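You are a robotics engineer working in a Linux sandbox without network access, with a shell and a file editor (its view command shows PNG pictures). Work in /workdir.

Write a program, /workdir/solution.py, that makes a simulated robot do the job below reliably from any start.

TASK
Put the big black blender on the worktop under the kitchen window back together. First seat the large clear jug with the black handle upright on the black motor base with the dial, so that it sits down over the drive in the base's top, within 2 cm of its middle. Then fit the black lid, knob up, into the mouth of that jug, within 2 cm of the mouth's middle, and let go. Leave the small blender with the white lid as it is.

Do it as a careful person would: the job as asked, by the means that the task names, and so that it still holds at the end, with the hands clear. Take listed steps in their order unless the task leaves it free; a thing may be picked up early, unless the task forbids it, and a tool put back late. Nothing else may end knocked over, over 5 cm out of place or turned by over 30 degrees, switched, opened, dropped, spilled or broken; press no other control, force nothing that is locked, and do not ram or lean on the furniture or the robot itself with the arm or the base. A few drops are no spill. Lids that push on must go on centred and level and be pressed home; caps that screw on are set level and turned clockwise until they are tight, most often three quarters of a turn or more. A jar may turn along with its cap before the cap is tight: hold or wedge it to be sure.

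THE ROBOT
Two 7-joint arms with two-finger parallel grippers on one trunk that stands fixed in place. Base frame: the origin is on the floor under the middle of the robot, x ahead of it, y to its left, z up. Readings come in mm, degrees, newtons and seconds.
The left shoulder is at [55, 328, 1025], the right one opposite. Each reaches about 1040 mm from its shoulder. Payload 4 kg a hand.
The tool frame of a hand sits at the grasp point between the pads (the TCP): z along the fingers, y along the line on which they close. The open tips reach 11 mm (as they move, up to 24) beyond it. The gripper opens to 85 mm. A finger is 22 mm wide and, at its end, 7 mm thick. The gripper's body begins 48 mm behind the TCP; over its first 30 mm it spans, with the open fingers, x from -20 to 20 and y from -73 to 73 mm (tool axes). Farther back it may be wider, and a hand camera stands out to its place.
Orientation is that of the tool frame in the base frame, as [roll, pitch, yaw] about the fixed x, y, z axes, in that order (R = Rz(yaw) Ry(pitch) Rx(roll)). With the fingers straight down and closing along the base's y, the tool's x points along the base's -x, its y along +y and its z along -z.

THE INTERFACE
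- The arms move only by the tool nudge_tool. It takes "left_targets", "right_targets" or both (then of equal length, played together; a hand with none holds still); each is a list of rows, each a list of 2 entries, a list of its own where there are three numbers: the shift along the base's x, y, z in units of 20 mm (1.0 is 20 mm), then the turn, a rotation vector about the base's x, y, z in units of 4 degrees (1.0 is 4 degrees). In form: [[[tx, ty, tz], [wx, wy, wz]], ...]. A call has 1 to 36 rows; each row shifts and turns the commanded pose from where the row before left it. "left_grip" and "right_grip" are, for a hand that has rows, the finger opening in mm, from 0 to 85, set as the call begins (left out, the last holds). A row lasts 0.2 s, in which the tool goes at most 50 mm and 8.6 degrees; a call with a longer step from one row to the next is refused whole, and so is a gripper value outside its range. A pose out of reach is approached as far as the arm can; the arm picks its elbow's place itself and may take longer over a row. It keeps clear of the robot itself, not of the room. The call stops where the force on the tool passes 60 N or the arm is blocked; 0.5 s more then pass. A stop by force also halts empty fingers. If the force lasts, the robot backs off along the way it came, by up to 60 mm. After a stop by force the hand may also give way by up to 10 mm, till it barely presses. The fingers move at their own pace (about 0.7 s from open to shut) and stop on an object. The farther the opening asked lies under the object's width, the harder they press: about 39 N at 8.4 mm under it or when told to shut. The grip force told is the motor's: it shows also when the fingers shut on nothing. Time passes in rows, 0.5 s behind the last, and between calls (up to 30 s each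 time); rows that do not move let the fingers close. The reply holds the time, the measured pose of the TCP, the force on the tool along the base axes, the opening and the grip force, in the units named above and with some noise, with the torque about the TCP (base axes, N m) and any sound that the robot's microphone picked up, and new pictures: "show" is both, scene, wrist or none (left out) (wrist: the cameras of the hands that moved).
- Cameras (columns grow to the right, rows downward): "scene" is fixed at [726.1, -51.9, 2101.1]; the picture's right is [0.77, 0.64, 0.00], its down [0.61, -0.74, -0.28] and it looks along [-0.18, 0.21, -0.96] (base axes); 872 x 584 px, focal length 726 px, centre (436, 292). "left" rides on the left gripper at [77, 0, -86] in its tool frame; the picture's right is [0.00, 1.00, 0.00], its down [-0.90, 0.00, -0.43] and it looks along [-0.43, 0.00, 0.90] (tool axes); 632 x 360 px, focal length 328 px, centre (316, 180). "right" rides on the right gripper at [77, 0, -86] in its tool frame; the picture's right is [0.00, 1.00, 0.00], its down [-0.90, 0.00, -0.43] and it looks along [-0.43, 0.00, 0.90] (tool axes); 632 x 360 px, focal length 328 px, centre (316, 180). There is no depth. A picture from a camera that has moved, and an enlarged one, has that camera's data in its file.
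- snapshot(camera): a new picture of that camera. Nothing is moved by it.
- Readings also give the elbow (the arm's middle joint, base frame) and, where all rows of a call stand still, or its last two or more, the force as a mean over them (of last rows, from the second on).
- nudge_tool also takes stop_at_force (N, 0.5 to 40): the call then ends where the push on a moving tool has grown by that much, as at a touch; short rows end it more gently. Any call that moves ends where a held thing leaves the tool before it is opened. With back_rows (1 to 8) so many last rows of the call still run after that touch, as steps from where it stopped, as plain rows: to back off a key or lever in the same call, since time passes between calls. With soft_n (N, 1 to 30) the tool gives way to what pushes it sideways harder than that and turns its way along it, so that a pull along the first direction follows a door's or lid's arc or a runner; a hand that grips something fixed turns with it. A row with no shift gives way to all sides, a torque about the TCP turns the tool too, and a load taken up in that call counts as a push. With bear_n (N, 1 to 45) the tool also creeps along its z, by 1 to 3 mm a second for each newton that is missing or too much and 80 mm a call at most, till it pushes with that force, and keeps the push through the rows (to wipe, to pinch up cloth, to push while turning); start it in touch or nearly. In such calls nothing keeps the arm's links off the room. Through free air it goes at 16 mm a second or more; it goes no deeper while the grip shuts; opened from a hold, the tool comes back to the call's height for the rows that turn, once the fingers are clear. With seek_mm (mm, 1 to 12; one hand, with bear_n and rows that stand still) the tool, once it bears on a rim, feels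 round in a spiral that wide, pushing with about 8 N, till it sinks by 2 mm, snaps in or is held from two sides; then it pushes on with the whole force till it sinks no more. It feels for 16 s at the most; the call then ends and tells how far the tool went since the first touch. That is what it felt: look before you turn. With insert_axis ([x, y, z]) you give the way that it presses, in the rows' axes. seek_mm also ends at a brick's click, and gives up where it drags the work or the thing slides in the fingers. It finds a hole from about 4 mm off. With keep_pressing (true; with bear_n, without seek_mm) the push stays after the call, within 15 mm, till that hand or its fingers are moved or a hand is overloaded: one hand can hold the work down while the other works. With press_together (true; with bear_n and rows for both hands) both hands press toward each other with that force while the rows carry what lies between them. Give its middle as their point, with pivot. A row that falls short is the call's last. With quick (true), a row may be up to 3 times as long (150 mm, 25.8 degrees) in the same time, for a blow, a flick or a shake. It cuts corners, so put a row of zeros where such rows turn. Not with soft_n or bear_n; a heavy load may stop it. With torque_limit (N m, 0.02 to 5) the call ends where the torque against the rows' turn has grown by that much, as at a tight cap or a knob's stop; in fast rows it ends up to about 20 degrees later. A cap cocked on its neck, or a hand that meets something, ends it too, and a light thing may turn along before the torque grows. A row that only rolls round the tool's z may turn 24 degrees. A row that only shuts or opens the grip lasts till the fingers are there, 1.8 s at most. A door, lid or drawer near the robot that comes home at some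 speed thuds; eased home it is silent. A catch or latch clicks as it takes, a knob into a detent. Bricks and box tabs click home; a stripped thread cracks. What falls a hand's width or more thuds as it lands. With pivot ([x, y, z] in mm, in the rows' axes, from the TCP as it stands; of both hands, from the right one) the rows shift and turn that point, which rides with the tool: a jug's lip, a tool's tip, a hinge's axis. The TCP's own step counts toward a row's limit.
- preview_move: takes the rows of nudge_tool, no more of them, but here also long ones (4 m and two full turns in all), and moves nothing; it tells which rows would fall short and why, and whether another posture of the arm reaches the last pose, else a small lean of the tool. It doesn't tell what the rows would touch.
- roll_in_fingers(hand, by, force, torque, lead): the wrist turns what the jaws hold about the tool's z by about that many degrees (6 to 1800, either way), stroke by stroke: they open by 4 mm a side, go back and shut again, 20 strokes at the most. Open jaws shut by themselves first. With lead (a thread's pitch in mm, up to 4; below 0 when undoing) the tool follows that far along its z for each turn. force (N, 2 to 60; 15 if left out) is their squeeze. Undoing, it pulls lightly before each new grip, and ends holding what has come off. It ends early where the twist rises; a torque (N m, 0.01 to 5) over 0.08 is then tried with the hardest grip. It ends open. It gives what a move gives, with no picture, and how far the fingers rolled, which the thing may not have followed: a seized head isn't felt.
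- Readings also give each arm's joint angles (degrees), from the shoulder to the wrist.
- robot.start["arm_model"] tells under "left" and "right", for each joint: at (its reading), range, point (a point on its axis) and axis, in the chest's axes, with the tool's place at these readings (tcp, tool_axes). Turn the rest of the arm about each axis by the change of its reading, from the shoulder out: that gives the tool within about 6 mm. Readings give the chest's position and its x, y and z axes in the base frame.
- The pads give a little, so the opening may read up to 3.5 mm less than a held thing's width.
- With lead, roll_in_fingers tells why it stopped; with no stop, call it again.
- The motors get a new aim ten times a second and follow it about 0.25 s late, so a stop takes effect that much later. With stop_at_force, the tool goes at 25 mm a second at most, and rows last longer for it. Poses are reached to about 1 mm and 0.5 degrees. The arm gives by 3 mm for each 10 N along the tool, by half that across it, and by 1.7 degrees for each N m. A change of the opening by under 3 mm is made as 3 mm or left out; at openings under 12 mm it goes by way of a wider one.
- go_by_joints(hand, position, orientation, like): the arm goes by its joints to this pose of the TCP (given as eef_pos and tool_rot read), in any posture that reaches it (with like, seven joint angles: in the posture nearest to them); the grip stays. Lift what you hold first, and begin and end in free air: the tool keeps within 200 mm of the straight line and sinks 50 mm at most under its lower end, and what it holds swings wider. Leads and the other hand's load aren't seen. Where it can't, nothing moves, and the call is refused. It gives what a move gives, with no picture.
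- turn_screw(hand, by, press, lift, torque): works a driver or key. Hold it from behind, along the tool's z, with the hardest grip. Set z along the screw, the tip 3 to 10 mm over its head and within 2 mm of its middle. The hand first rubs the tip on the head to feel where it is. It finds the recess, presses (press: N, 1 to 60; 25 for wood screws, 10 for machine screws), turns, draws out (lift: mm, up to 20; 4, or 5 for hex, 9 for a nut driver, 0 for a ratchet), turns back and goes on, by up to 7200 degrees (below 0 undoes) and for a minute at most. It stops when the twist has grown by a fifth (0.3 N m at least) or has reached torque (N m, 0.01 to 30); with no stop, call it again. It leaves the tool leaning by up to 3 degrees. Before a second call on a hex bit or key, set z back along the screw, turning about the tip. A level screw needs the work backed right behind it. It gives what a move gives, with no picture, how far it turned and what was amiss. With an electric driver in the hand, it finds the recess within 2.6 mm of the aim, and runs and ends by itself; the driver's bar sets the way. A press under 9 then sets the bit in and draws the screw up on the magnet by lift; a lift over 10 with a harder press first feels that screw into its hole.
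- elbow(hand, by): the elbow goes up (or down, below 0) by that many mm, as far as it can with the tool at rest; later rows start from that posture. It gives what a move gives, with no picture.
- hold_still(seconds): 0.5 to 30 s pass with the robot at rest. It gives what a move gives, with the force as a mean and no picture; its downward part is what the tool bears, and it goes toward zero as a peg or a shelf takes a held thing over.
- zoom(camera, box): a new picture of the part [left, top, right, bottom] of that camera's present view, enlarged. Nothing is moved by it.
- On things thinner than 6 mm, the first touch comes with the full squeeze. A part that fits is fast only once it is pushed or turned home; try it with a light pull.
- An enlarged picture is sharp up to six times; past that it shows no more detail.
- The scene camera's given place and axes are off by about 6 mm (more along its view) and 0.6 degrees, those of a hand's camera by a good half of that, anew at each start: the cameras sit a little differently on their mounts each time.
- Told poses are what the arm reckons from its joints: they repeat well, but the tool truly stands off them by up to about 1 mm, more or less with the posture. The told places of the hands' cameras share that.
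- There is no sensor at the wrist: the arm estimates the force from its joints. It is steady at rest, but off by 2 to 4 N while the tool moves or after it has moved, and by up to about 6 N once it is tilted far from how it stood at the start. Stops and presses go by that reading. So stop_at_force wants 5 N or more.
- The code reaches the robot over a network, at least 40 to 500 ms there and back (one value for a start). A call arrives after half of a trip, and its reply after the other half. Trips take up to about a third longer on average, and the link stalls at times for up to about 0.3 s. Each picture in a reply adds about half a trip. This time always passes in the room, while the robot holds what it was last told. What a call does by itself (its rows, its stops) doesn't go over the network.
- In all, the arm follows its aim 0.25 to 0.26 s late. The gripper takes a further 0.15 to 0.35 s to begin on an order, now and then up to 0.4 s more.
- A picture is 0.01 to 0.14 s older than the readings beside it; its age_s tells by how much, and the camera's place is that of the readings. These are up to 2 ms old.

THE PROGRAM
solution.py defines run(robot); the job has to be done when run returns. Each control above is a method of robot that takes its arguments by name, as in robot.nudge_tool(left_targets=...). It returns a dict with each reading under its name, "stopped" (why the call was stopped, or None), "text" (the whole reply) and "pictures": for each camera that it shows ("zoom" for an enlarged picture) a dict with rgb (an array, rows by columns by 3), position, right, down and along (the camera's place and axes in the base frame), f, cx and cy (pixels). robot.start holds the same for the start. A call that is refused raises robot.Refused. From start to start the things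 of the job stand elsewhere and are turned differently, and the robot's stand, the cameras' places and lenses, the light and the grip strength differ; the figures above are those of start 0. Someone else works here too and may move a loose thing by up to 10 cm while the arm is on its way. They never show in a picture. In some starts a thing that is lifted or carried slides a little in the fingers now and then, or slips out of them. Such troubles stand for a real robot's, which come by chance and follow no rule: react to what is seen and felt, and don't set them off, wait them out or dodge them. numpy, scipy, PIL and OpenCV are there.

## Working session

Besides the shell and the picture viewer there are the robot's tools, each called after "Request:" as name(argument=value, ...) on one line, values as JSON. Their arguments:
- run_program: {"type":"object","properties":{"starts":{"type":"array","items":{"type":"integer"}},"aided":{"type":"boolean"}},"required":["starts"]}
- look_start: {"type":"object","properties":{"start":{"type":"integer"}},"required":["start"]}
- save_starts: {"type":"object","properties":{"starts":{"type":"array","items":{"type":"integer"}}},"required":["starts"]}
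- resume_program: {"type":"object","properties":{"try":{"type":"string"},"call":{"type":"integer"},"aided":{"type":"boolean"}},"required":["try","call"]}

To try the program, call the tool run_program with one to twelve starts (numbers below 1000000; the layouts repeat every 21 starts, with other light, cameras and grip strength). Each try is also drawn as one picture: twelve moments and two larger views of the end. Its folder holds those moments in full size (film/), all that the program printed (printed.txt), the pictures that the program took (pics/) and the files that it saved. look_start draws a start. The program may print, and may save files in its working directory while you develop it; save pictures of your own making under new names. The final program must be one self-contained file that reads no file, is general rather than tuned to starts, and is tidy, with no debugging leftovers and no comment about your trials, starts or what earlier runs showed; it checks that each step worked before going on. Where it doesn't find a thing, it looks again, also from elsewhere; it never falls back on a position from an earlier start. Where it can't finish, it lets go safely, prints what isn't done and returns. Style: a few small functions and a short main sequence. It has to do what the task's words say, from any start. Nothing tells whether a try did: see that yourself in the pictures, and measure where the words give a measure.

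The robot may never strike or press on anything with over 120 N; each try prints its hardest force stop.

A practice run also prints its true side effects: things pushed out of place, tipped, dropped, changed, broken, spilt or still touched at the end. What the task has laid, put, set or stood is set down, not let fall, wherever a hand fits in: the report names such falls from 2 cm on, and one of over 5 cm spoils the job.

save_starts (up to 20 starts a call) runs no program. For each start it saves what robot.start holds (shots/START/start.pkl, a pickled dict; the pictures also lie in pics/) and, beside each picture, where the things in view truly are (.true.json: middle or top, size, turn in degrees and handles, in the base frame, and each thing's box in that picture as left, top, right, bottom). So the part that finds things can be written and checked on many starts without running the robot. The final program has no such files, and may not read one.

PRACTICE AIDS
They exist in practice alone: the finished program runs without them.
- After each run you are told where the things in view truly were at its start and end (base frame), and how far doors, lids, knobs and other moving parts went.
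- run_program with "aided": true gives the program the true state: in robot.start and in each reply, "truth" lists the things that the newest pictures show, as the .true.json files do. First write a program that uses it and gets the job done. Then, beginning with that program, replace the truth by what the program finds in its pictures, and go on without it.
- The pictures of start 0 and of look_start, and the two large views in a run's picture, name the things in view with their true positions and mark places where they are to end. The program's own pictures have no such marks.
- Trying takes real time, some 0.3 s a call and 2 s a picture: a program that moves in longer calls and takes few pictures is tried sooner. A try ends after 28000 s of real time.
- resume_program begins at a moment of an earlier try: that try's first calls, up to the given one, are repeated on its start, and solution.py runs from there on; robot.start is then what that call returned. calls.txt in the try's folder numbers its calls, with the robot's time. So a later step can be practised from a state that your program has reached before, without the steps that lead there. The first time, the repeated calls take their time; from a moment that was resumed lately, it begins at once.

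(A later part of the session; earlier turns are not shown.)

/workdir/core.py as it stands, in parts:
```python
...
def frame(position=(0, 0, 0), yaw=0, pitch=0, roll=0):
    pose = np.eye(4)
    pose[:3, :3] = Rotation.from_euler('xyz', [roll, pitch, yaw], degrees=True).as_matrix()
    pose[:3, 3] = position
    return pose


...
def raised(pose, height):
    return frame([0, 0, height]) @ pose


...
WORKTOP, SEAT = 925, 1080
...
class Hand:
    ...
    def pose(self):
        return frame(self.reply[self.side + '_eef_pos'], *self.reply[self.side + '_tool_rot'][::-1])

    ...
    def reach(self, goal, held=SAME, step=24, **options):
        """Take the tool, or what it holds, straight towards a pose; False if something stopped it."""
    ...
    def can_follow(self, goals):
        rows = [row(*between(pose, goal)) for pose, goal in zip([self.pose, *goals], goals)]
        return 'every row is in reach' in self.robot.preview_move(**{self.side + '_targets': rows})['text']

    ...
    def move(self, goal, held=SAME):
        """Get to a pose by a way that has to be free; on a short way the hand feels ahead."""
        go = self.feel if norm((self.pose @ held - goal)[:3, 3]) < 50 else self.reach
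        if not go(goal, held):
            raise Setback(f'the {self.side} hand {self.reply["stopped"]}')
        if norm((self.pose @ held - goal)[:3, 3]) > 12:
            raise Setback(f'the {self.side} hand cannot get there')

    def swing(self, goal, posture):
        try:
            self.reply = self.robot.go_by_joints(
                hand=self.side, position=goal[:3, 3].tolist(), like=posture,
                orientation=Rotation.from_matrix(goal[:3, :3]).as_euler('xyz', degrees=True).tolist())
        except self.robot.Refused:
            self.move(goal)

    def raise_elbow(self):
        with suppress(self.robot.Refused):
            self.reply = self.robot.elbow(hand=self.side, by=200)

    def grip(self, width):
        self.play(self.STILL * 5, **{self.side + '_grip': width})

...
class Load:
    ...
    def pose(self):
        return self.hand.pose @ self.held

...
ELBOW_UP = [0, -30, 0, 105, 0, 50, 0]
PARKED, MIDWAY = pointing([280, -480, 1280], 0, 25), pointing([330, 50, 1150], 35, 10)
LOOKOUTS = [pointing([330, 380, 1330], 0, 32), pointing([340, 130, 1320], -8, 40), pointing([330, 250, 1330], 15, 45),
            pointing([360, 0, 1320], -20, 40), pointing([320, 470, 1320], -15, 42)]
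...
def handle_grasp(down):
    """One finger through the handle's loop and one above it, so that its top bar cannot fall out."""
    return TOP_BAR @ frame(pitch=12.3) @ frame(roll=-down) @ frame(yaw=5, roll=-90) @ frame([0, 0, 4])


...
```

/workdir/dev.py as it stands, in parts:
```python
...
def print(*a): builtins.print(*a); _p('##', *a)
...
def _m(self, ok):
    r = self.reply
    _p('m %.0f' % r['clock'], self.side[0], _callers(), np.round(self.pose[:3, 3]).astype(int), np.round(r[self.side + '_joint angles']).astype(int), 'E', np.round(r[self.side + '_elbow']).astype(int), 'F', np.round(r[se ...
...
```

```bash
cd /workdir && ls && wc -l core.py dev.py ex13.py && diff core.py core_v3a.py && echo same
```

```text
aid.py
aid2.py
aid3.py
aidlib.py
ba.pkl
ba.py
cat.py
core.py
core_v1.py
core_v2a.py
core_v2b.py
core_v2c.py
core_v2d.py
core_v2e.py
core_v3a.py
dev.py
ex1.py
ex10.py
ex11.py
ex12.py
ex13.py
ex2.py
ex3.py
ex4.py
ex5.py
ex6.py
ex7.py
ex8.py
ex9.py
hackA.py
hackB.py
k2.py
kin.py
lib.py
lv.py
mont.py
out.txt
pics
pr.sh
rectv.py
runs
shapes.py
shots
sm.py
solution.py
start0
t1.py
t10.py
t11.py
t12.py
t13.py
t14.py
t15.py
t16.py
t17.py
t18.pkl
t18.py
t19.py
t2.py
t20.py
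t21.py
t22.py
t23.py
t24.py
t25.py
t26.py
t27.py
t28.py
t29.py
t3.py
t30.py
t4.py
t5.py
t6.py
t7.py
t8.py
t9.py
tab.py
trace.py
v
vis.py
vt.py
  681 core.py
   73 dev.py
   31 ex13.py
  785 total
same
```

```bash
cd /workdir && sed -n 1,360p core.py
```

```text
"""Put the big blender together: the jug onto its motor base, then the lid into the jug.

The left hand does the work; the right hand's camera watches the jug's foot while it is seated.
Things are found by fitting the outlines of their black parts to the hand cameras' pictures.
Lengths are in mm, angles in degrees, and poses are 4 x 4 matrices in the robot's base frame.
"""
from collections import namedtuple
from contextlib import suppress

import cv2
import numpy as np
from numpy.linalg import inv, norm
from scipy.spatial.transform import Rotation

SAME = np.eye(4)


class Setback(Exception):
    """A step did not work."""


# ---------------------------------------------------------------- geometry

def frame(position=(0, 0, 0), yaw=0, pitch=0, roll=0):
    pose = np.eye(4)
    pose[:3, :3] = Rotation.from_euler('xyz', [roll, pitch, yaw], degrees=True).as_matrix()
    pose[:3, 3] = position
    return pose


def pointing(position, azimuth, down):
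    """Tool pose with the camera on top and the fingers pointing `down` degrees below level."""
    return frame(position, azimuth, down - 90, 180)


def apply(pose, points):
    return points @ pose[:3, :3].T + pose[:3, 3]


def raised(pose, height):
    return frame([0, 0, height]) @ pose


def backed(tool, distance):
    return tool @ frame([0, 0, -distance])


def yaw_of(pose):
    return np.degrees(np.arctan2(pose[1, 0], pose[0, 0]))


def between(pose, goal):
    """The shift and the turn, as a rotation vector, from a pose to a goal."""
    return goal[:3, 3] - pose[:3, 3], Rotation.from_matrix(goal[:3, :3] @ pose[:3, :3].T).as_rotvec(degrees=True)


def offset(pose, goal):
    """How far a pose is from its goal: sideways, in height and in tilt."""
    rest = inv(goal) @ pose
    return norm(rest[:2, 3]), rest[2, 3], np.degrees(np.arccos(min(rest[2, 2], 1)))


def sits(pose, seat):
    sideways, height, tilt = offset(pose, seat)
    return sideways < 10 and abs(height) < 3 and tilt < 2.2


def grid(*axes):
    return np.stack(np.meshgrid(*axes, indexing='ij'), -1).reshape(-1, len(axes))


# ---------------------------------------------------------------- shapes: each part is a stack of rings

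def loft(profile, power=4):
    """Rounded squares, given as (half width, height)."""
    angles = np.arange(32) * np.pi / 16
    ring = np.c_[np.cos(angles), np.sin(angles)]
    ring /= norm(ring, power, axis=1)[:, None]
    return np.array([np.c_[ring * half, np.full(32, z)] for half, z in profile])


def tube(path, radius):
    """A round bar along a path of (x, z)."""
    path = np.insert(np.array(path, float), 1, 0, axis=1)
    legs = np.diff(path, axis=0)
    legs /= norm(legs, axis=1)[:, None]
    across = np.cross(np.r_[legs[:1], legs[:-1] + legs[1:], legs[-1:]], [0, 1, 0])
    across /= norm(across, axis=1)[:, None]
    angles = np.arange(12)[:, None] * np.pi / 6
    return path[:, None] + radius * (np.cos(angles) * [0, 1, 0] + np.sin(angles) * across[:, None])


def block(pose, x, y, height):
    """A box with these half widths; with no height it is a flat patch."""
    ring = np.array([[x, y], [-x, y], [-x, -y], [x, -y]])
    return apply(pose, np.array([np.c_[ring * k, np.full(4, z)] for k, z in ((1, 0), (1, height), (0, height))]))


# Origins: the middle of the base's top, of the jug's foot (x towards the handle) and of the lid's underside.
Thing = namedtuple('Thing', 'name parts height yaws')
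WORKTOP, SEAT = 925, 1080
BODY = loft([(86.2, -156.8), (82.9, -91), (80.5, -60), (79.1, -36.8), (69.2, 0.2), (0, 0.2)], 4.77)
LUGS = [block(frame(yaw=yaw) @ frame([63.5, 0, 0]), 4.5, 11.3, 6.5) for yaw in (0, 90, 180, 270)]
HANDLE = tube([(66.2, 216.4), (100.3, 209), (107.4, 202.6), (109.6, 194.7),
               (104.2, 88.2), (102.9, 84.6), (99.2, 79.6), (58.4, 58.4)], 9.25)
COLLAR = loft([(54.2, 0), (55.6, 15.8)])
BASE = Thing('motor base', [BODY, *LUGS], SEAT, (-15, 0, 15))
JUG = Thing('jug', [HANDLE, COLLAR], WORKTOP, range(-130, -49, 8))
LID = Thing('lid', [loft([(0, 6.7), (69.3, 6.7), (69.5, 16.5), (0, 16.5)])], WORKTOP, range(0, 90, 10))
TOP_BAR, MOUTH = frame([88, 0, 211.7]), frame([0, 0, 227], 90)
PAD_STRIPS = [block(frame([11, y, -9.2], pitch=90), 17.25, 2.6, 0) for y in (-46.86, 46.86)]
STANDING, MEASURED = (8, 8, 0.3, 0.1, 0.1, 6), (0.4, 0.4, 0.3, 0.1, 0.1, 0.2)


# ---------------------------------------------------------------- seeing

class View:
    """A picture, the pose of its camera, and which of its pixels are free of known things in the way."""

    def __init__(self, picture, mount=SAME):
        self.grey = cv2.GaussianBlur(np.float32(picture['rgb'].max(2)), (0, 0), 0.7)
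        self.free = np.pad(np.ones(np.subtract(self.grey.shape, 8), np.uint8), 4)
        self.pose = np.r_[np.transpose([picture[k] for k in ('right', 'down', 'along', 'position')]), SAME[3:]] @ mount
        self.f, self.centre = picture['f'], np.array([picture['cx'], picture['cy']]) - 0.5

    def project(self, points, pose=SAME):
        seen = apply(inv(self.pose) @ pose, points)
        return self.centre + self.f * seen[..., :2] / np.maximum(seen[..., 2:], 1)

    def hide(self, corners, pose):
        cv2.fillConvexPoly(self.free, cv2.convexHull(np.int32(self.project(np.array(corners), pose))), 0)


def sample(image, pixels):
    return cv2.remap(image, np.float32(pixels).reshape(len(pixels), -1, 2), None,
                     cv2.INTER_LINEAR).reshape(pixels.shape[:-1])


def contour(part, eye):
    """The directed edges that bound the faces of a part which are turned to the eye."""
    onward = np.roll(part, -1, 1)
    normals = np.cross(onward[1:] - part[:-1], part[1:] - onward[:-1])
    front = np.int8(np.sum(normals * (eye - part[:-1]), 2) > 1e-6)
    rings = np.diff(front, axis=0, prepend=0, append=0), part, onward
    seams = np.roll(front, 1, 1) - front, part[:-1], part[1:]
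    return np.concatenate([np.stack([a[side == k], b[side == k]][::k], 1)
                           for k in (1, -1) for side, a, b in (rings, seams)])


def outline(view, parts, pose, spacing):
    """Points on the parts' outline, so many pixels apart, and the outward direction in the picture at each."""
    edges = np.concatenate([contour(part, (inv(pose) @ view.pose)[:3, 3]) for part in parts])
    steps = np.diff(view.project(edges, pose), axis=1)[:, 0]
    lengths = norm(steps, axis=1).clip(1e-6, 700)
    along = np.linspace(0, lengths.sum(), int(lengths.sum() / spacing) + 3)[1:-1]
    i = np.searchsorted(lengths.cumsum(), along)
    rest = ((lengths.cumsum()[i] - along) / lengths[i])[:, None]
    return edges[i, 0] * rest + edges[i, 1] * (1 - rest), steps[i, ::-1] * [-1, 1] / lengths[i, None]


def best_shift(view, parts, pose, reach, dark=1):
    """Shift the pose, within reach along x, y and z, to where its outline has the most contrast."""
    step = 3 * norm(apply(pose, parts[0]).mean((0, 1)) - view.pose[:3, 3]) / view.f
    shifts = grid(*[step * np.arange(-n, n + 1) for n in np.ceil(np.divide(reach, step)).clip(0, 15)])
    points, outward = outline(view, parts, pose, 7)
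    pixels = view.project(apply(pose, points) + shifts[:, None])
    light, shade = (sample(view.grey, pixels + 2.5 * k * outward) for k in (dark, -dark))
    scores = np.mean(((light - shade) / (light + shade + 10)).clip(-0.1, 0.3) * sample(view.free, pixels), 1)
    return frame(shifts[scores.argmax()]) @ pose, scores.max()


def find_edges(view, pixels, outward, span):
    """The distance from each pixel to the best dark-to-light edge across it, and that edge's strength."""
    across = np.arange(-span - 3, span + 3.1, 0.5)
    grey = sample(view.grey, pixels[:, None] + across[:, None] * outward[:, None])
    strength = (grey[:, 8:-4] - grey[:, 4:-8]) / (grey[:, :-12] + 15) * np.exp(-0.5 * (across[6:-6] / span) ** 2)
    near = strength.argmax(1)[:, None] + np.arange(3, 10)
    weight = (np.take_along_axis(grey, near + 1, 1) - np.take_along_axis(grey, near - 1, 1)).clip(1e-3) ** 2
    return np.average(across[near], 1, weight), strength.max(1)


def fit(view, parts, start, slack, dark=1):
    """Fit the outline to the picture's edges; slack is the doubt in x, y, z, roll, pitch and yaw.

    Returns the pose and its support: the share of the outline in view that lies on an edge.
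    """
    def moved(change):
        return start @ frame(change[:3], *change[:2:-1])

    change, prior = np.zeros(6), np.diag(1 / np.square(slack))
    for span in (10, 8, 6, 6, 4, 4, 3, 2, 2):
        points, outward = outline(view, parts, moved(change), 4)
        pixels = view.project(points, moved(change))
        free = sample(view.free, pixels) > 0
        if free.sum() < 30:
            return start, 0
        points, pixels, outward = points[free], pixels[free], dark * outward[free]
        miss, strength = find_edges(view, pixels, outward, span)
        slopes = 100 * np.stack([np.sum((view.project(points, moved(change + little)) - pixels) * outward, 1)
                                 for little in np.eye(6) / 100], 1)
        step = np.zeros(6)
        for scale in (1, 0.6, 0.4, 0.3):
            weighted = slopes.T * (strength / 0.25).clip(0, 1) / (1 + ((miss - slopes @ step) / scale / span) ** 2) ** 2
            step = np.linalg.solve(weighted @ slopes + prior, weighted @ miss - prior @ change)
        change += step
    return moved(change), np.mean((np.abs(miss - slopes @ step) < 1.2) & (strength > 0.06))


def best(candidates):
    """Of pairs (pose, score), the one with the highest score."""
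    return max(candidates, key=lambda candidate: candidate[1])


def locate(view, thing, guesses, reach, slack):
    """The thing's pose near one of the guesses; a later guess has to fit clearly better than an earlier one."""
    fits = [fit(view, thing.parts, start, slack)
            for guess in guesses for start in (guess, best_shift(view, thing.parts, guess, reach)[0])]
    pose, support = best((pose, support - 0.02 * rank) for rank, (pose, support) in enumerate(fits))
    if support < 0.5:
        raise Setback(f'the {thing.name} is not where it was expected')
    return pose


def search(view, thing, xs, ys):
    """The thing's most likely pose, standing anywhere between these limits, and its support."""
    tiles = grid(np.arange(xs[0] + 35, xs[1], 70), np.arange(ys[0] + 35, ys[1], 70), [thing.height])
    leads = [best(best_shift(view, thing.parts, frame(tile, yaw), (35, 35, 0)) for yaw in thing.yaws) for tile in tiles]
    leads.sort(key=lambda lead: -lead[1])
    fits = [fit(view, thing.parts, pose, STANDING) for pose, _ in leads[:5]]
    return best((pose, support * min(1, best_shift(view, thing.parts, pose, (0, 0, 0))[1] / 0.15))
                for pose, support in fits)


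# ---------------------------------------------------------------- the hands

def row(shift, turn):
    return [(shift / 20).tolist(), (turn / 4).tolist()]


class Hand:
    STILL = [[[0, 0, 0], [0, 0, 0]]]

    def __init__(self, robot, side):
        self.robot, self.side, self.reply, self.mount = robot, side, robot.start, SAME

    @property
    def pose(self):
        return frame(self.reply[self.side + '_eef_pos'], *self.reply[self.side + '_tool_rot'][::-1])

    @property
    def width(self):
        return self.reply[self.side + '_grip_width']

    def play(self, rows, **options):
        """Run rows; False if they were stopped."""
        for i in range(0, len(rows), 36):
            self.reply = self.robot.nudge_tool(**{self.side + '_targets': rows[i:i + 36]}, **options)
            if self.reply['stopped']:
                return False
        return True

    def reach(self, goal, held=SAME, step=24, **options):
        """Take the tool, or what it holds, straight towards a pose; False if something stopped it."""
        start = self.pose @ held
        shift, turn = between(start, goal)
        count = int(max(norm(shift), 4 * norm(turn)) / step) + 1
        lever = self.pose[:3, 3] - start[:3, 3]
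        path = [shift * k + Rotation.from_rotvec(turn * k, degrees=True).apply(lever)
                for k in np.linspace(0, 1, count + 1)]
        return self.play([row(part, turn / count) for part in np.diff(path, axis=0)], **options)

    def can_follow(self, goals):
        rows = [row(*between(pose, goal)) for pose, goal in zip([self.pose, *goals], goals)]
        return 'every row is in reach' in self.robot.preview_move(**{self.side + '_targets': rows})['text']

    def feel(self, goal, held=SAME, force=7):
        """The same, slowly and only until something is touched."""
        return self.reach(goal, held, 3, stop_at_force=force)

    def move(self, goal, held=SAME):
        """Get to a pose by a way that has to be free; on a short way the hand feels ahead."""
        go = self.feel if norm((self.pose @ held - goal)[:3, 3]) < 50 else self.reach
        if not go(goal, held):
            raise Setback(f'the {self.side} hand {self.reply["stopped"]}')
        if norm((self.pose @ held - goal)[:3, 3]) > 12:
            raise Setback(f'the {self.side} hand cannot get there')

    def swing(self, goal, posture):
        try:
            self.reply = self.robot.go_by_joints(
                hand=self.side, position=goal[:3, 3].tolist(), like=posture,
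                orientation=Rotation.from_matrix(goal[:3, :3]).as_euler('xyz', degrees=True).tolist())
        except self.robot.Refused:
            self.move(goal)

    def raise_elbow(self):
        with suppress(self.robot.Refused):
            self.reply = self.robot.elbow(hand=self.side, by=200)

    def grip(self, width):
        self.play(self.STILL * 5, **{self.side + '_grip': width})

    def look(self):
        self.play(self.STILL, show='wrist')
        view = View(self.reply['pictures'][self.side], self.mount)
        gap, tip = self.width / 2, 24 - 13 * (self.width / 85) ** 2
        finger = 12, [(gap - 1, tip), (gap + 9, tip), (gap + 18, tip - 38), (gap - 1, -55)]
        links = 20, [(gap + 2, tip - 45), (gap + 38, tip - 51), (0, -62), (gap / 2 + 55, -62)]
        for side in (1, -1):
            for half, corners in (finger, links):
                view.hide([(x, side * y, z) for x in (-half, half) for y, z in corners], self.pose)
        return view

    def calibrate(self):
        """Learn how the camera sits on its mount from the light strips on the open pads; True if they were clear."""
        self.grip(85)
        self.play(self.STILL, show='wrist')
        view = View(self.reply['pictures'][self.side])
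        strips = [apply(inv(view.pose) @ self.pose, strip) for strip in PAD_STRIPS]
        guess, _ = best_shift(view, strips, view.pose, (12, 12, 12), dark=-1)
        pose, support = fit(view, strips, guess, (3, 3, 3, 0.3, 0.3, 0.3), dark=-1)
        if support > 0.6:
            self.mount = inv(pose) @ view.pose
        return support > 0.6


class Load:
    """What the fingers shut on for a `with` block. If that fails, it is taken back the way it came and set down."""

    def __init__(self, hand, pose):
        self.hand, self.opening, self.trail = hand, hand.width, []
        self.pose = pose

    def __enter__(self):
        self.hand.grip(0)
        return self

    def __exit__(self, failure, *_):
        if failure and self.gripped:
            for goal in reversed(self.trail):
                if not self.hand.reach(goal, self.held, 15):
                    break
            self.set_down()
        if failure:
            self.let_go()

    @property
    def gripped(self):
        return 12 < self.hand.width < self.opening - 6

    @property
    def pose(self):
        return self.hand.pose @ self.held

    @pose.setter
    def pose(self, seen):
        self.held = inv(self.hand.pose) @ seen

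    def lift(self, base):
        """Up a little, and out from under the dials and handles of what stands in a row with the base."""
```

```bash
cd /workdir && sed -n 360,700p core.py
```

```text
        """Up a little, and out from under the dials and handles of what stands in a row with the base."""
        self.hand.reach(raised(self.hand.pose, 20), step=7)
        self.carry(drawn_back(self.pose, base))

    def carry(self, goal):
        if not self.gripped:
            raise Setback('the fingers hold nothing')
        self.hand.move(goal, self.held)
        self.trail.append(goal)

    def set_down(self):
        """Down to the first touch, then with open fingers on to where it stands flat and hangs on neither of them."""
        self.hand.feel(raised(self.hand.pose, WORKTOP - 20 - self.pose[2, 3]))
        self.hand.grip(self.opening)
        self.hand.feel(raised(self.hand.pose, WORKTOP - self.pose[2, 3]), force=10)

    def let_go(self):
        self.hand.grip(self.opening)
        self.hand.reach(backed(self.hand.pose, 65), step=6)


SHOULDER, NEAR, FAR = np.array([60, 330, 1025]), 268, 720
ELBOW_UP = [0, -30, 0, 105, 0, 50, 0]
PARKED, MIDWAY = pointing([280, -480, 1280], 0, 25), pointing([330, 50, 1150], 35, 10)
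LOOKOUTS = [pointing([330, 380, 1330], 0, 32), pointing([340, 130, 1320], -8, 40), pointing([330, 250, 1330], 15, 45),
            pointing([360, 0, 1320], -20, 40), pointing([320, 470, 1320], -15, 42)]


def wrist_of(tool):
    return backed(tool, 310)[:3, 3]


def stretch(tool):
    """How far the left wrist is from its shoulder; the arm can do NEAR to FAR."""
    return norm(wrist_of(tool) - SHOULDER)


def drawn_back(pose, base):
    return frame([min(0, base[0, 3] - 220 - pose[0, 3]), 0, 0]) @ pose


def get_ready(left, right):
    for hand, station in ((left, LOOKOUTS[0]), (right, PARKED)):
        calibrated = hand.calibrate()
        hand.move(frame([270 - hand.pose[0, 3], 0, 1260 - hand.pose[2, 3]]) @ hand.pose)
        hand.swing(station, ELBOW_UP)
        if not calibrated and not hand.calibrate():
            print(f'The {hand.side} camera is used as it was told, without calibration.')


def find(left, thing, first, xs):
    """Look for a thing from one lookout after the other, until it is seen plainly or twice in one place."""
    leads = []
    for lookout in np.roll(LOOKOUTS, -first, 0):
        left.move(lookout)
        pose, support = search(left.look(), thing, xs, (-230, 680))
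        if support > 0.55 or support > 0.35 and any(offset(pose, lead)[0] < 8 for lead in leads):
            return pose
        leads.append(pose)
    raise Setback(f'the {thing.name} is not to be seen')


def close_in(hand, opening, thing, pose, stages):
    """Go through tool poses given in the thing's frame: measure it from the first two, then see that it stays put."""
    hand.grip(opening)
    for count, stage in enumerate(stages):
        hand.move(pose @ stage)
        reach, slack = ((10, 10, 0), STANDING) if count < 2 else ((0, 0, 0), MEASURED)
        pose = locate(hand.look(), thing, [pose], reach, slack)
    return pose


def park(right):
    if right.pose[0, 3] > 320:
        right.reach(backed(right.pose, 45), step=10)
    if right.pose[1, 3] > MIDWAY[1, 3]:
        right.reach(MIDWAY)
    right.reach(PARKED)
    right.swing(PARKED, ELBOW_UP)


def withdraw(left):
    """Leave whatever is between the open fingers and return to the first lookout."""
    if left.pose[0, 3] > 380 or left.pose[2, 3] < 1250:
        left.reach(backed(left.pose, 45), step=10)
        left.reach(raised(left.pose, max(0, 1300 - left.pose[2, 3])))
    left.reach(LOOKOUTS[0], left_grip=85)
    left.swing(LOOKOUTS[0], ELBOW_UP)


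# ---------------------------------------------------------------- the jug

def handle_grasp(down):
    """One finger through the handle's loop and one above it, so that its top bar cannot fall out."""
    return TOP_BAR @ frame(pitch=12.3) @ frame(roll=-down) @ frame(yaw=5, roll=-90) @ frame([0, 0, 4])


def plan_handle(hand, jug, way):
    """Stages to the flattest grasp from which the arm can take the jug along a way, with room to spare; or None."""
    jug = frame([-12, 0, 0]) @ jug
    for down in range(0, 41, 4):
        stages = [raised(backed(handle_grasp(down + max(0, far - 45) / 5), far), max(0, far - 105))
                  for far in (160, 132, 105, 75, 48, 22, 0)]
        carrying = [pose @ stages[-1] for pose in (raised(jug, 200), *way)]
        if hand.can_follow([jug @ stage for stage in stages] + carrying):
            return stages
    return None


def shift_jug(left, right, jug, base):
    """Stand the jug in front of the robot, with either hand, so that one grasp serves both to lift and to seat it."""
    withdraw(left)
    spot = frame([base[0, 3] - 260, -20, WORKTOP + 20], -90)
    for hand in (left, right):
        if stages := plan_handle(hand, jug, [raised(spot, 180), spot]):
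            with Load(hand, close_in(hand, 36, JUG, jug, stages)) as load:
                load.lift(base)
                for goal in (raised(load.pose, 180), raised(spot, 180), raised(spot, 15)):
                    load.carry(goal)
                load.set_down()
                load.let_go()
            return
    raise Setback('neither hand can reach the jug')


def watch_jug(right, load):
    """See with the right camera where the jug is; it may have sagged and swung about the bar in the fingers."""
    guesses = [load.pose @ TOP_BAR @ frame(yaw=-12 * sag, pitch=-7 * sag) @ inv(TOP_BAR) for sag in (0, 0.5, 1)]
    load.pose = locate(right.look(), JUG, guesses, (20, 20, 10), (6, 6, 6, 3, 3, 4))
    return load.pose


def centre_jug(right, load, goal):
    for _ in range(4):
        load.hand.move(goal, load.held)
        sideways, _, tilt = offset(watch_jug(right, load), goal)
        if sideways < 1.2 and tilt < 1.5:
            break


def seat_jug(right, load, base):
    """Bring the foot down between the lugs of the base and let go once it sits there. Returns the jug's pose."""
    seat = base @ frame(yaw=-90)
    for shift in ((25, -35, 18), (0, 0, 16)):
        watch_jug(right, load)
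        load.carry(frame(shift) @ seat)
    watch_jug(right, load)
    for x, y in ((0, 0), (3, 0), (0, -3), (0, 3), (-3, 0)):
        centre_jug(right, load, frame([x, y, 14]) @ seat)
        load.hand.feel(raised(load.hand.pose, -26))
        if sits(watch_jug(right, load), seat):
            load.hand.grip(load.opening)
            if sits(jug := watch_jug(right, load), seat):
                load.let_go()
                load.pose = jug
                return watch_jug(right, load)
            load.hand.grip(0)
        load.hand.reach(raised(load.hand.pose, 14 - offset(load.pose, seat)[1]), step=5)
    raise Setback('the jug does not sit down on the base')


def place_jug(left, right):
    """Carry the jug over the small blender, beside the wall cabinet, and seat it. Returns its pose there."""
    base = find(left, BASE, 0, (590, 930))
    x, y, _ = base[:3, 3]
    jug = find(left, JUG, 1, (330, x - 130))
    lane = [frame([x + ahead, y - 40, SEAT + 150], -90) for ahead in (-240, 35)]
    stages = plan_handle(left, jug, lane)
    if stages is None:
        shift_jug(left, right, jug, base)
        raise Setback('the jug had to be shifted first')
    with Load(left, close_in(left, 36, JUG, jug, stages)) as load:
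        load.lift(base)
        load.carry(raised(load.pose, 180))
        for goal in lane:
            load.carry(goal)
            left.raise_elbow()
        load.carry(raised(load.pose, -112))
        try:
            right.grip(0)
            right.move(MIDWAY)
            right.move(pointing([x - 240, y - 90, SEAT + 80], 30, -8) @ frame([-77, 0, 86]))
            base = locate(right.look(), BASE, [base], (20, 20, 3), (5, 5, 2, 0.15, 0.15, 3))
            jug = seat_jug(right, load, base)
        finally:
            park(right)
    if not sits(jug, base):
        raise Setback('the jug did not stay in its seat')
    return frame([*jug[:2, 3], SEAT], yaw_of(jug))


# ---------------------------------------------------------------- the lid

DIPPED = frame(pitch=2.5, roll=-5)


def knob_grasp(azimuth, down):
    """The pads on the knob, with their tips just clear of the lid's plate."""
    height = 19.5 + 21 * np.sin(np.radians(down)) + 11 * np.cos(np.radians(down))
    return frame(yaw=azimuth) @ pointing([-3, 0, height], 0, down)


def plan_lid(lid, mouth):
    """The square lid's pose, by one of its four sides, and a grasp that the arm can do both here and at the mouth."""
    plans = [(None, -np.inf)]
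    for down, azimuth, quarter in grid(range(16, 41, 4), range(32, 61, 2), range(0, 360, 90)):
        side, grasp = lid @ frame(yaw=quarter), knob_grasp(azimuth, down)
        heading = yaw_of(side @ frame(yaw=azimuth))
        room = min(FAR - stretch(raised(mouth, 12) @ DIPPED @ grasp), FAR - 90 - stretch(side @ grasp),
                   stretch(drawn_back(side, mouth) @ grasp) - NEAR, mouth[0, 3] - 222 - wrist_of(side @ grasp)[0],
                   3 * (heading + 15), 3 * (100 - heading), 20)
        if room > 0:
            plans.append(((side, grasp), room - abs(down - 30) / 5 - abs(azimuth - 42) / 5))
    return best(plans)[0]


def reach_knob(left, lid, grasp):
    """Bring the fingers down round the knob. Returns the lid's pose."""
    stages = [raised(backed(grasp, far), height) for far, height in ((50, 130), (25, 70), (0, 28), (0, 0))]
    return close_in(left, 60, LID, lid, stages)


def watch_lid(load):
    """See how the lid lies in the fingers; it may have drooped between the pads."""
    in_hand = LID._replace(parts=[apply(load.held, part) for part in LID.parts])
    guesses = [load.hand.pose @ frame(pitch=droop) for droop in (0, -10)]
    load.pose = locate(load.hand.look(), in_hand, guesses, (0, 0, 0), (4, 1, 4, 2, 5, 2)) @ load.held


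def turn_lid(left, lid, mouth):
    """Turn the lid on the worktop, so that one grasp serves both to lift and to fit it."""
    turn = (25 + yaw_of(mouth) - yaw_of(lid) + 45) % 90 - 45
    with Load(left, reach_knob(left, lid, knob_grasp(65 - turn / 2 - yaw_of(lid), 55))) as load:
        load.lift(mouth)
        load.carry(load.pose @ frame(yaw=turn))
        load.set_down()
        load.let_go()


def press_home(load, mouth):
    """Slide the plug's far corner into the mouth, under the cabinet, then level the lid, press it down and let go."""
    for goal in (frame([-3, -8, 11]) @ DIPPED, frame([2, 2, 9]) @ DIPPED, frame([1.5, 1.5, 5])):
        load.hand.feel(mouth @ goal, load.held)
    load.hand.feel(raised(mouth, -6), load.held, 9)
    load.let_go()


def fetch_lid(left, mouth):
    """Take the lid from the worktop, past the wall cabinet, into the mouth."""
    lid = find(left, LID, 0, (330, mouth[0, 3] - 110))
    plan = plan_lid(lid, mouth)
    if plan is None:
        turn_lid(left, lid, mouth)
        raise Setback('the lid had to be turned first')
    with Load(left, reach_knob(left, *plan)) as load:
        load.lift(mouth)
        watch_lid(load)
        for goal in (raised(load.pose, 130), mouth @ frame([-230, -45, -170]), mouth @ frame([-230, -45, 28]),
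                     mouth @ frame([-4, -40, 28]), mouth @ frame([-4, -38, 24]), mouth @ frame([-4, -36, 13]) @ DIPPED):
            load.carry(goal)
            watch_lid(load)
        press_home(load, mouth)


def refit_lid(left, lid, mouth):
    """Take hold of a lid that has caught on the rim and fit it again, a little towards its low side."""
    grasp = knob_grasp(40, 22)
    left.grip(60)
    for distance in (90, 45, 0):
        left.move(backed(lid @ grasp, distance))
    with Load(left, lid) as load:
        press_home(load, frame(60 * lid[:3, 2] * [1, 1, 0]) @ mouth)


def look_at_mouth(left, jug):
    """The poses of the jug's mouth, told by its handle, and of the lid on it; None if no lid is there."""
    left.move(jug @ MOUTH @ pointing([-150, -110, 63], 36, 22))
    view = left.look()
    view.hide(grid((-170, 200), (40, 200), (30, 60)), jug @ MOUTH)
    mouth = locate(view, JUG._replace(parts=[HANDLE]), [jug], (0, 0, 0), (3, 0.2, 0.3, 0.1, 0.1, 3)) @ MOUTH
    lid, contrast = best_shift(view, LID.parts, mouth @ frame([0, -12, 4]), (20, 30, 6))
    return mouth, locate(view, LID, [lid], (0, 0, 0), (4, 4, 4, 3, 3, 3)) if contrast > 0.12 else None


def place_lid(left, jug):
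    mouth, lid = look_at_mouth(left, jug)
    if lid is None:
        fetch_lid(left, mouth)
    elif not sits(lid, mouth):
        refit_lid(left, lid, mouth)
    mouth, lid = look_at_mouth(left, jug)
    if lid is None or not sits(lid, mouth):
        raise Setback('the lid does not sit in the mouth')


# ---------------------------------------------------------------- the job

def persist(left, right, step, tries):
    """Repeat a step until it works, and take the hands away after each try."""
    for remaining in reversed(range(tries)):
        try:
            return step()
        except Setback as setback:
            if not remaining:
                raise
            print(f'Trying again: {setback}.')
        finally:
            withdraw(left)
            park(right)


def run(robot):
    left, right = Hand(robot, 'left'), Hand(robot, 'right')
    undone = 'the jug is not on its base and the lid is not on the jug'
    try:
        get_ready(left, right)
        jug = persist(left, right, lambda: place_jug(left, right), 6)
        undone = 'the lid is not on the jug'
        persist(left, right, lambda: place_lid(left, jug), 12)
        print('The jug is seated on its base and the lid is in its mouth.')
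    except (Setback, robot.Refused) as setback:
        print(f'Not done: {undone} ({setback}).')
```

```bash
cd /workdir && cat ex13.py && cat dev.py && cp core.py solution.py && ls runs | tail -5
```

```text
SCEN = [([564, -97], 0, -1, [67, 26, 1, 78, 96, 71, -2]), ([473, -71], 0, -1, [89, 19, 18, 90, 91, 75, -7]),
        ([478, 36], 0, -1, [-61, -12, -119, 103, 91, 61, -10]), ([522, 94], 0, 5, [-65, -11, -113, 105, 93, 57, -11]),
        ([557, 105], 0, -1, [-63, -8, -103, 108, 104, 45, -18]), ([527, 107], 8, -9, [-50, -32, -60, 108, -18, 6, 93]),
        ([564, 186], 4, 1, [-61, -31, -63, 111, 126, 3, -51]), ([455, 130], 8, -1, [-50, -50, -47, 110, 144, -22, -77]),
 ([566, 189], 0, 0, [-53, -21, -68, 115, 123, 21, -43]), ([439, 211], 12, 3, [-22, -35, -38, 113, 31, 26, 51])]
def run(robot):
    left = Hand(robot, 'left'); right = Hand(robot, 'right')
    T = {t['name']: t for t in robot.start['truth']}
    x, y, _ = T['jug blender base']['top']
    for hand, station in ((left, LOOKOUTS[0]), (right, PARKED)):
        hand.move(frame([270 - hand.pose[0, 3], 0, 1260 - hand.pose[2, 3]]) @ hand.pose); hand.swing(station, ELBOW_UP)
    left.grip(20)
    def q(): return ' '.join('%d' % v for v in left.reply['left_joint angles'])
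    for k, (p, down, yaw, like) in enumerate(SCEN):
        for top in (150,):
            held = inv(handle_grasp(down))
            start = frame(yaw=yaw - 90) @ handle_grasp(down); start[:3, 3] = [min(p[0], x - 210), p[1], 1345]
            left.swing(start, like)
            try:
                for ahead, h in ((-240, 150), (35, top)):
                    left.move(frame([x + ahead, y - 40, SEAT + h], -90), held); left.raise_elbow()
                    if ahead < 0: _m(left, True)
                a = q(); tw = -12 if left.reply['left_joint angles'][4] > 60 else 0
                left.reach(frame([x + 35, y - 40, SEAT + top], tw - 90), held)
                left.move(frame([x + 35, y - 40, SEAT + 38], tw - 90), held); _m(left, True)
                left.move(frame([x + 25, y - 35, SEAT + 18], -90), held)
                left.reach(frame([x, y, SEAT + 4], -90), held, 6)
                builtins.print(k, a, '|', q(), '| E', *np.int32(left.reply['left_elbow']), 'SHORT' if 'out of reach' in left.reply['text'] else '')
            except Setback as s: builtins.print(k, top, q(), s)
            left.reach(raised(left.pose, 100)); left.reach(frame([x - 240, y - 120, SEAT + 130], -90), held)


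# ======== development wrapper: logs only ========
import builtins, pickle, sys
np.set_printoptions(precision=1, suppress=True, linewidth=200)
_OUT = open('out.txt', 'w'); _LOG = []; _KNOWN = {}; _STATE = {}
def _p(*a): builtins.print(*a, file=_OUT, flush=True)
def print(*a): builtins.print(*a); _p('##', *a)
def _six(T): return np.r_[T[:3, 3], Rotation.from_matrix(T[:3, :3]).as_euler('xyz', degrees=True)]
def _callers():
    f = sys._getframe(2)
    while f:
        n = f.f_code.co_name
        if (n == '__exit__' or not n.startswith(('_', '<'))) and n not in ('move', 'feel', 'reach', 'play', 'grip', 'carry', 'swing'): return n
        f = f.f_back
def _true(name):
    K = _KNOWN
    if name == 'jug':
        j = K['blender jug']; m = K['jug blender jug mouth']['top']
        src = np.array([[0, 0, 227], [108, 0, 141], [27.5, 0, 117.5]]); dst = np.array([m, j['handles'][0], j['centre']])
        if j['tilt'] <= 0: return frame([m[0], m[1], m[2] - 227], j['yaw'])
        R, _ = Rotation.align_vectors(dst - dst.mean(0), src - src.mean(0)); T = np.eye(4); T[:3, :3] = R.as_matrix(); T[:3, 3] = dst.mean(0) - R.apply(src.mean(0)); return T
    if name == 'lid': l = K['blender lid']; return frame(np.array(l['centre']) - [0, 0, 21], l['yaw'])
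    b = K['jug blender base']; return frame(b['top'], b['yaw'])
def _err(name, T):
    try: G = _true(name)
    except KeyError: return str(_six(T))
    t = _KNOWN['blender lid']['tilt'] if name == 'lid' else _KNOWN['blender jug']['tilt'] if name == 'jug' else 0
    c = np.array([0, 0, 21. if name == 'lid' else 0])
    return 'true %s y%.0f t%d err %s y%.1f t%.1f' % (np.round(G[:3, 3]).astype(int), yaw_of(G), t, apply(T, c) - apply(G, c), (yaw_of(T) - yaw_of(G) + 45) % 90 - 45, offset(T, SAME)[2])
def _m(self, ok):
    r = self.reply
    _p('m %.0f' % r['clock'], self.side[0], _callers(), np.round(self.pose[:3, 3]).astype(int), np.round(r[self.side + '_joint angles']).astype(int), 'E', np.round(r[self.side + '_elbow']).astype(int), 'F', np.round(r[self.side + '_force']).astype(int), 'w%.0f' % self.width, 'STOP ' + r['stopped'][:90] if not ok else '')
_play = Hand.play
def _play2(self, rows, **o):
    ok = _play(self, rows, **o); r = self.reply
    for t in r.get('truth') or []: _KNOWN[t['name']] = t
    if 'show' in o:
        c = dict(r['pictures'][self.side]); c['png'] = cv2.imencode('.png', c.pop('rgb'))[1]
        _LOG.append(dict(tag='look', cam=self.side, view=c, known=dict(_KNOWN), tool=self.pose, width=self.width, mount=self.mount, calls=[], clock=r['clock']))
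    elif rows[0] != Hand.STILL[0] or not ok: _m(self, ok)
    for l in r['text'].split('\n'):
        if 'reach' in l or 'sound' in l or 'heard' in l: _p('!!', l[:160])
    return ok
Hand.play = _play2
_swing = Hand.swing
def _swing2(self, goal, posture): _swing(self, goal, posture); _m(self, not self.reply['stopped'])
Hand.swing = _swing2
_elb = Hand.raise_elbow
def _elb2(self):
    before = self.reply; _elb(self); _p('elbow', 'refused' if self.reply is before else self.reply['text'].split('\n')[0][:150]); _m(self, not self.reply['stopped'])
Hand.raise_elbow = _elb2
_fit = fit
def fit(view, parts, start, slack, dark=1):
    r = _fit(view, parts, start, slack, dark); _STATE.setdefault('fits', []).append(r)
    if dark < 0: _p('calib', _six(inv(r[0]) @ view.pose), 'sup %.2f' % r[1]); _LOG[-1]['tag'] = 'calib'
    return r
_locate = locate
def locate(view, thing, guesses, reach, slack):
    f = sys._getframe(1); who = f.f_code.co_name; _STATE['fits'] = []
    held = f.f_locals['load'].held if who == 'watch_lid' else SAME
    try: return _locate(view, thing, guesses, reach, slack)
    finally:
        T, s = _STATE['fits'][int(np.argmax([s - 0.02 * k for k, (_, s) in enumerate(_STATE['fits'])]))]; _LOG[-1]['tag'] = who; _LOG[-1]['calls'].append((thing.name, guesses[0] @ held, reach, slack, T @ held, s))
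        _p('see %d' % (len(_LOG) - 1), who, thing.name, 'sup %.2f' % s, _err(thing.name, T @ held), *(('slid', _six(inv(guesses[0]) @ T)) if who == 'watch_lid' else ()))
_search = search
def search(view, thing, xs, ys):
    T, s = _search(view, thing, xs, ys); _LOG[-1]['tag'] = 'search'; _LOG[-1]['calls'].append((thing.name, None, xs, ys, T, s))
    _p('see %d search' % (len(_LOG) - 1), thing.name, 'sup %.2f' % s, _err(thing.name, T)); return T, s
_run = run
def run(robot):
    try: _run(robot)
    finally: pickle.dump(_LOG, open('log.pkl', 'wb'))
039_start1
039_start11
039_start2
039_start20
039_start4
```

```bash
cd /workdir && cat > ex14.py <<'EOF'
SCEN = [([564, -97], 0, -1, [67, 26, 1, 78, 96, 71, -2]), ([473, -71], 0, -1, [89, 19, 18, 90, 91, 75, -7]),
        ([478, 36], 0, -1, [-61, -12, -119, 103, 91, 61, -10]), ([522, 94], 0, 5, [-65, -11, -113, 105, 93, 57, -11]),
        ([557, 105], 0, -1, [-63, -8, -103, 108, 104, 45, -18]), ([527, 107], 8, -9, [-50, -32, -60, 108, -18, 6, 93]),
        ([564, 186], 4, 1, [-61, -31, -63, 111, 126, 3, -51]), ([455, 130], 8, -1, [-50, -50, -47, 110, 144, -22, -77]),
 ([566, 189], 0, 0, [-53, -21, -68, 115, 123, 21, -43]), ([439, 211], 12, 3, [-22, -35, -38, 113, 31, 26, 51])]
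def run(robot):
    left = Hand(robot, 'left'); right = Hand(robot, 'right')
    T = {t['name']: t for t in robot.start['truth']}
    x, y, _ = T['jug blender base']['top']
    for hand, station in ((left, LOOKOUTS[0]), (right, PARKED)):
        hand.move(frame([270 - hand.pose[0, 3], 0, 1260 - hand.pose[2, 3]]) @ hand.pose); hand.swing(station, ELBOW_UP)
    left.grip(20)
    def q(): return ' '.join('%d' % v for v in left.reply['left_joint angles'])
    def way(tw): return [frame([x + 35, y - 40, SEAT + 150], tw - 90), frame([x + 35, y - 40, SEAT + 38], tw - 90), frame([x + 25, y - 35, SEAT + 18], -90), frame([x, y, SEAT + 16], -90), frame([x, y + 8, SEAT - 8], -90)]
    for k, (p, down, yaw, like) in enumerate(SCEN):
        held = inv(handle_grasp(down))
        start = frame(yaw=yaw - 90) @ handle_grasp(down); start[:3, 3] = [min(p[0], x - 210), p[1], 1345]
        left.swing(start, like)
        try:
            for ahead in (-240, 35):
                left.move(frame([x + ahead, y - 40, SEAT + 150], -90), held); left.raise_elbow()
            a = q()
            ok = [left.can_follow([g @ inv(held) for g in way(tw)]) for tw in (0, -12)]
            tw = -12 if not ok[0] and ok[1] else 0
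            for g in way(tw)[:3]: left.move(g, held)
            _m(left, True)
            left.reach(frame([x, y, SEAT + 4], -90), held, 6)
            builtins.print(k, a, ok, '|', q(), '| E', *np.int32(left.reply['left_elbow']), 'SHORT' if 'out of reach' in left.reply['text'] else '')
        except Setback as s: builtins.print(k, q(), s)
        left.reach(raised(left.pose, 100)); left.reach(frame([x - 240, y - 120, SEAT + 130], -90), held)
EOF
cat core.py dev.py ex14.py > solution.py; python3 -c "import ast;ast.parse(open('solution.py').read())"
```

```text
(no output)
```

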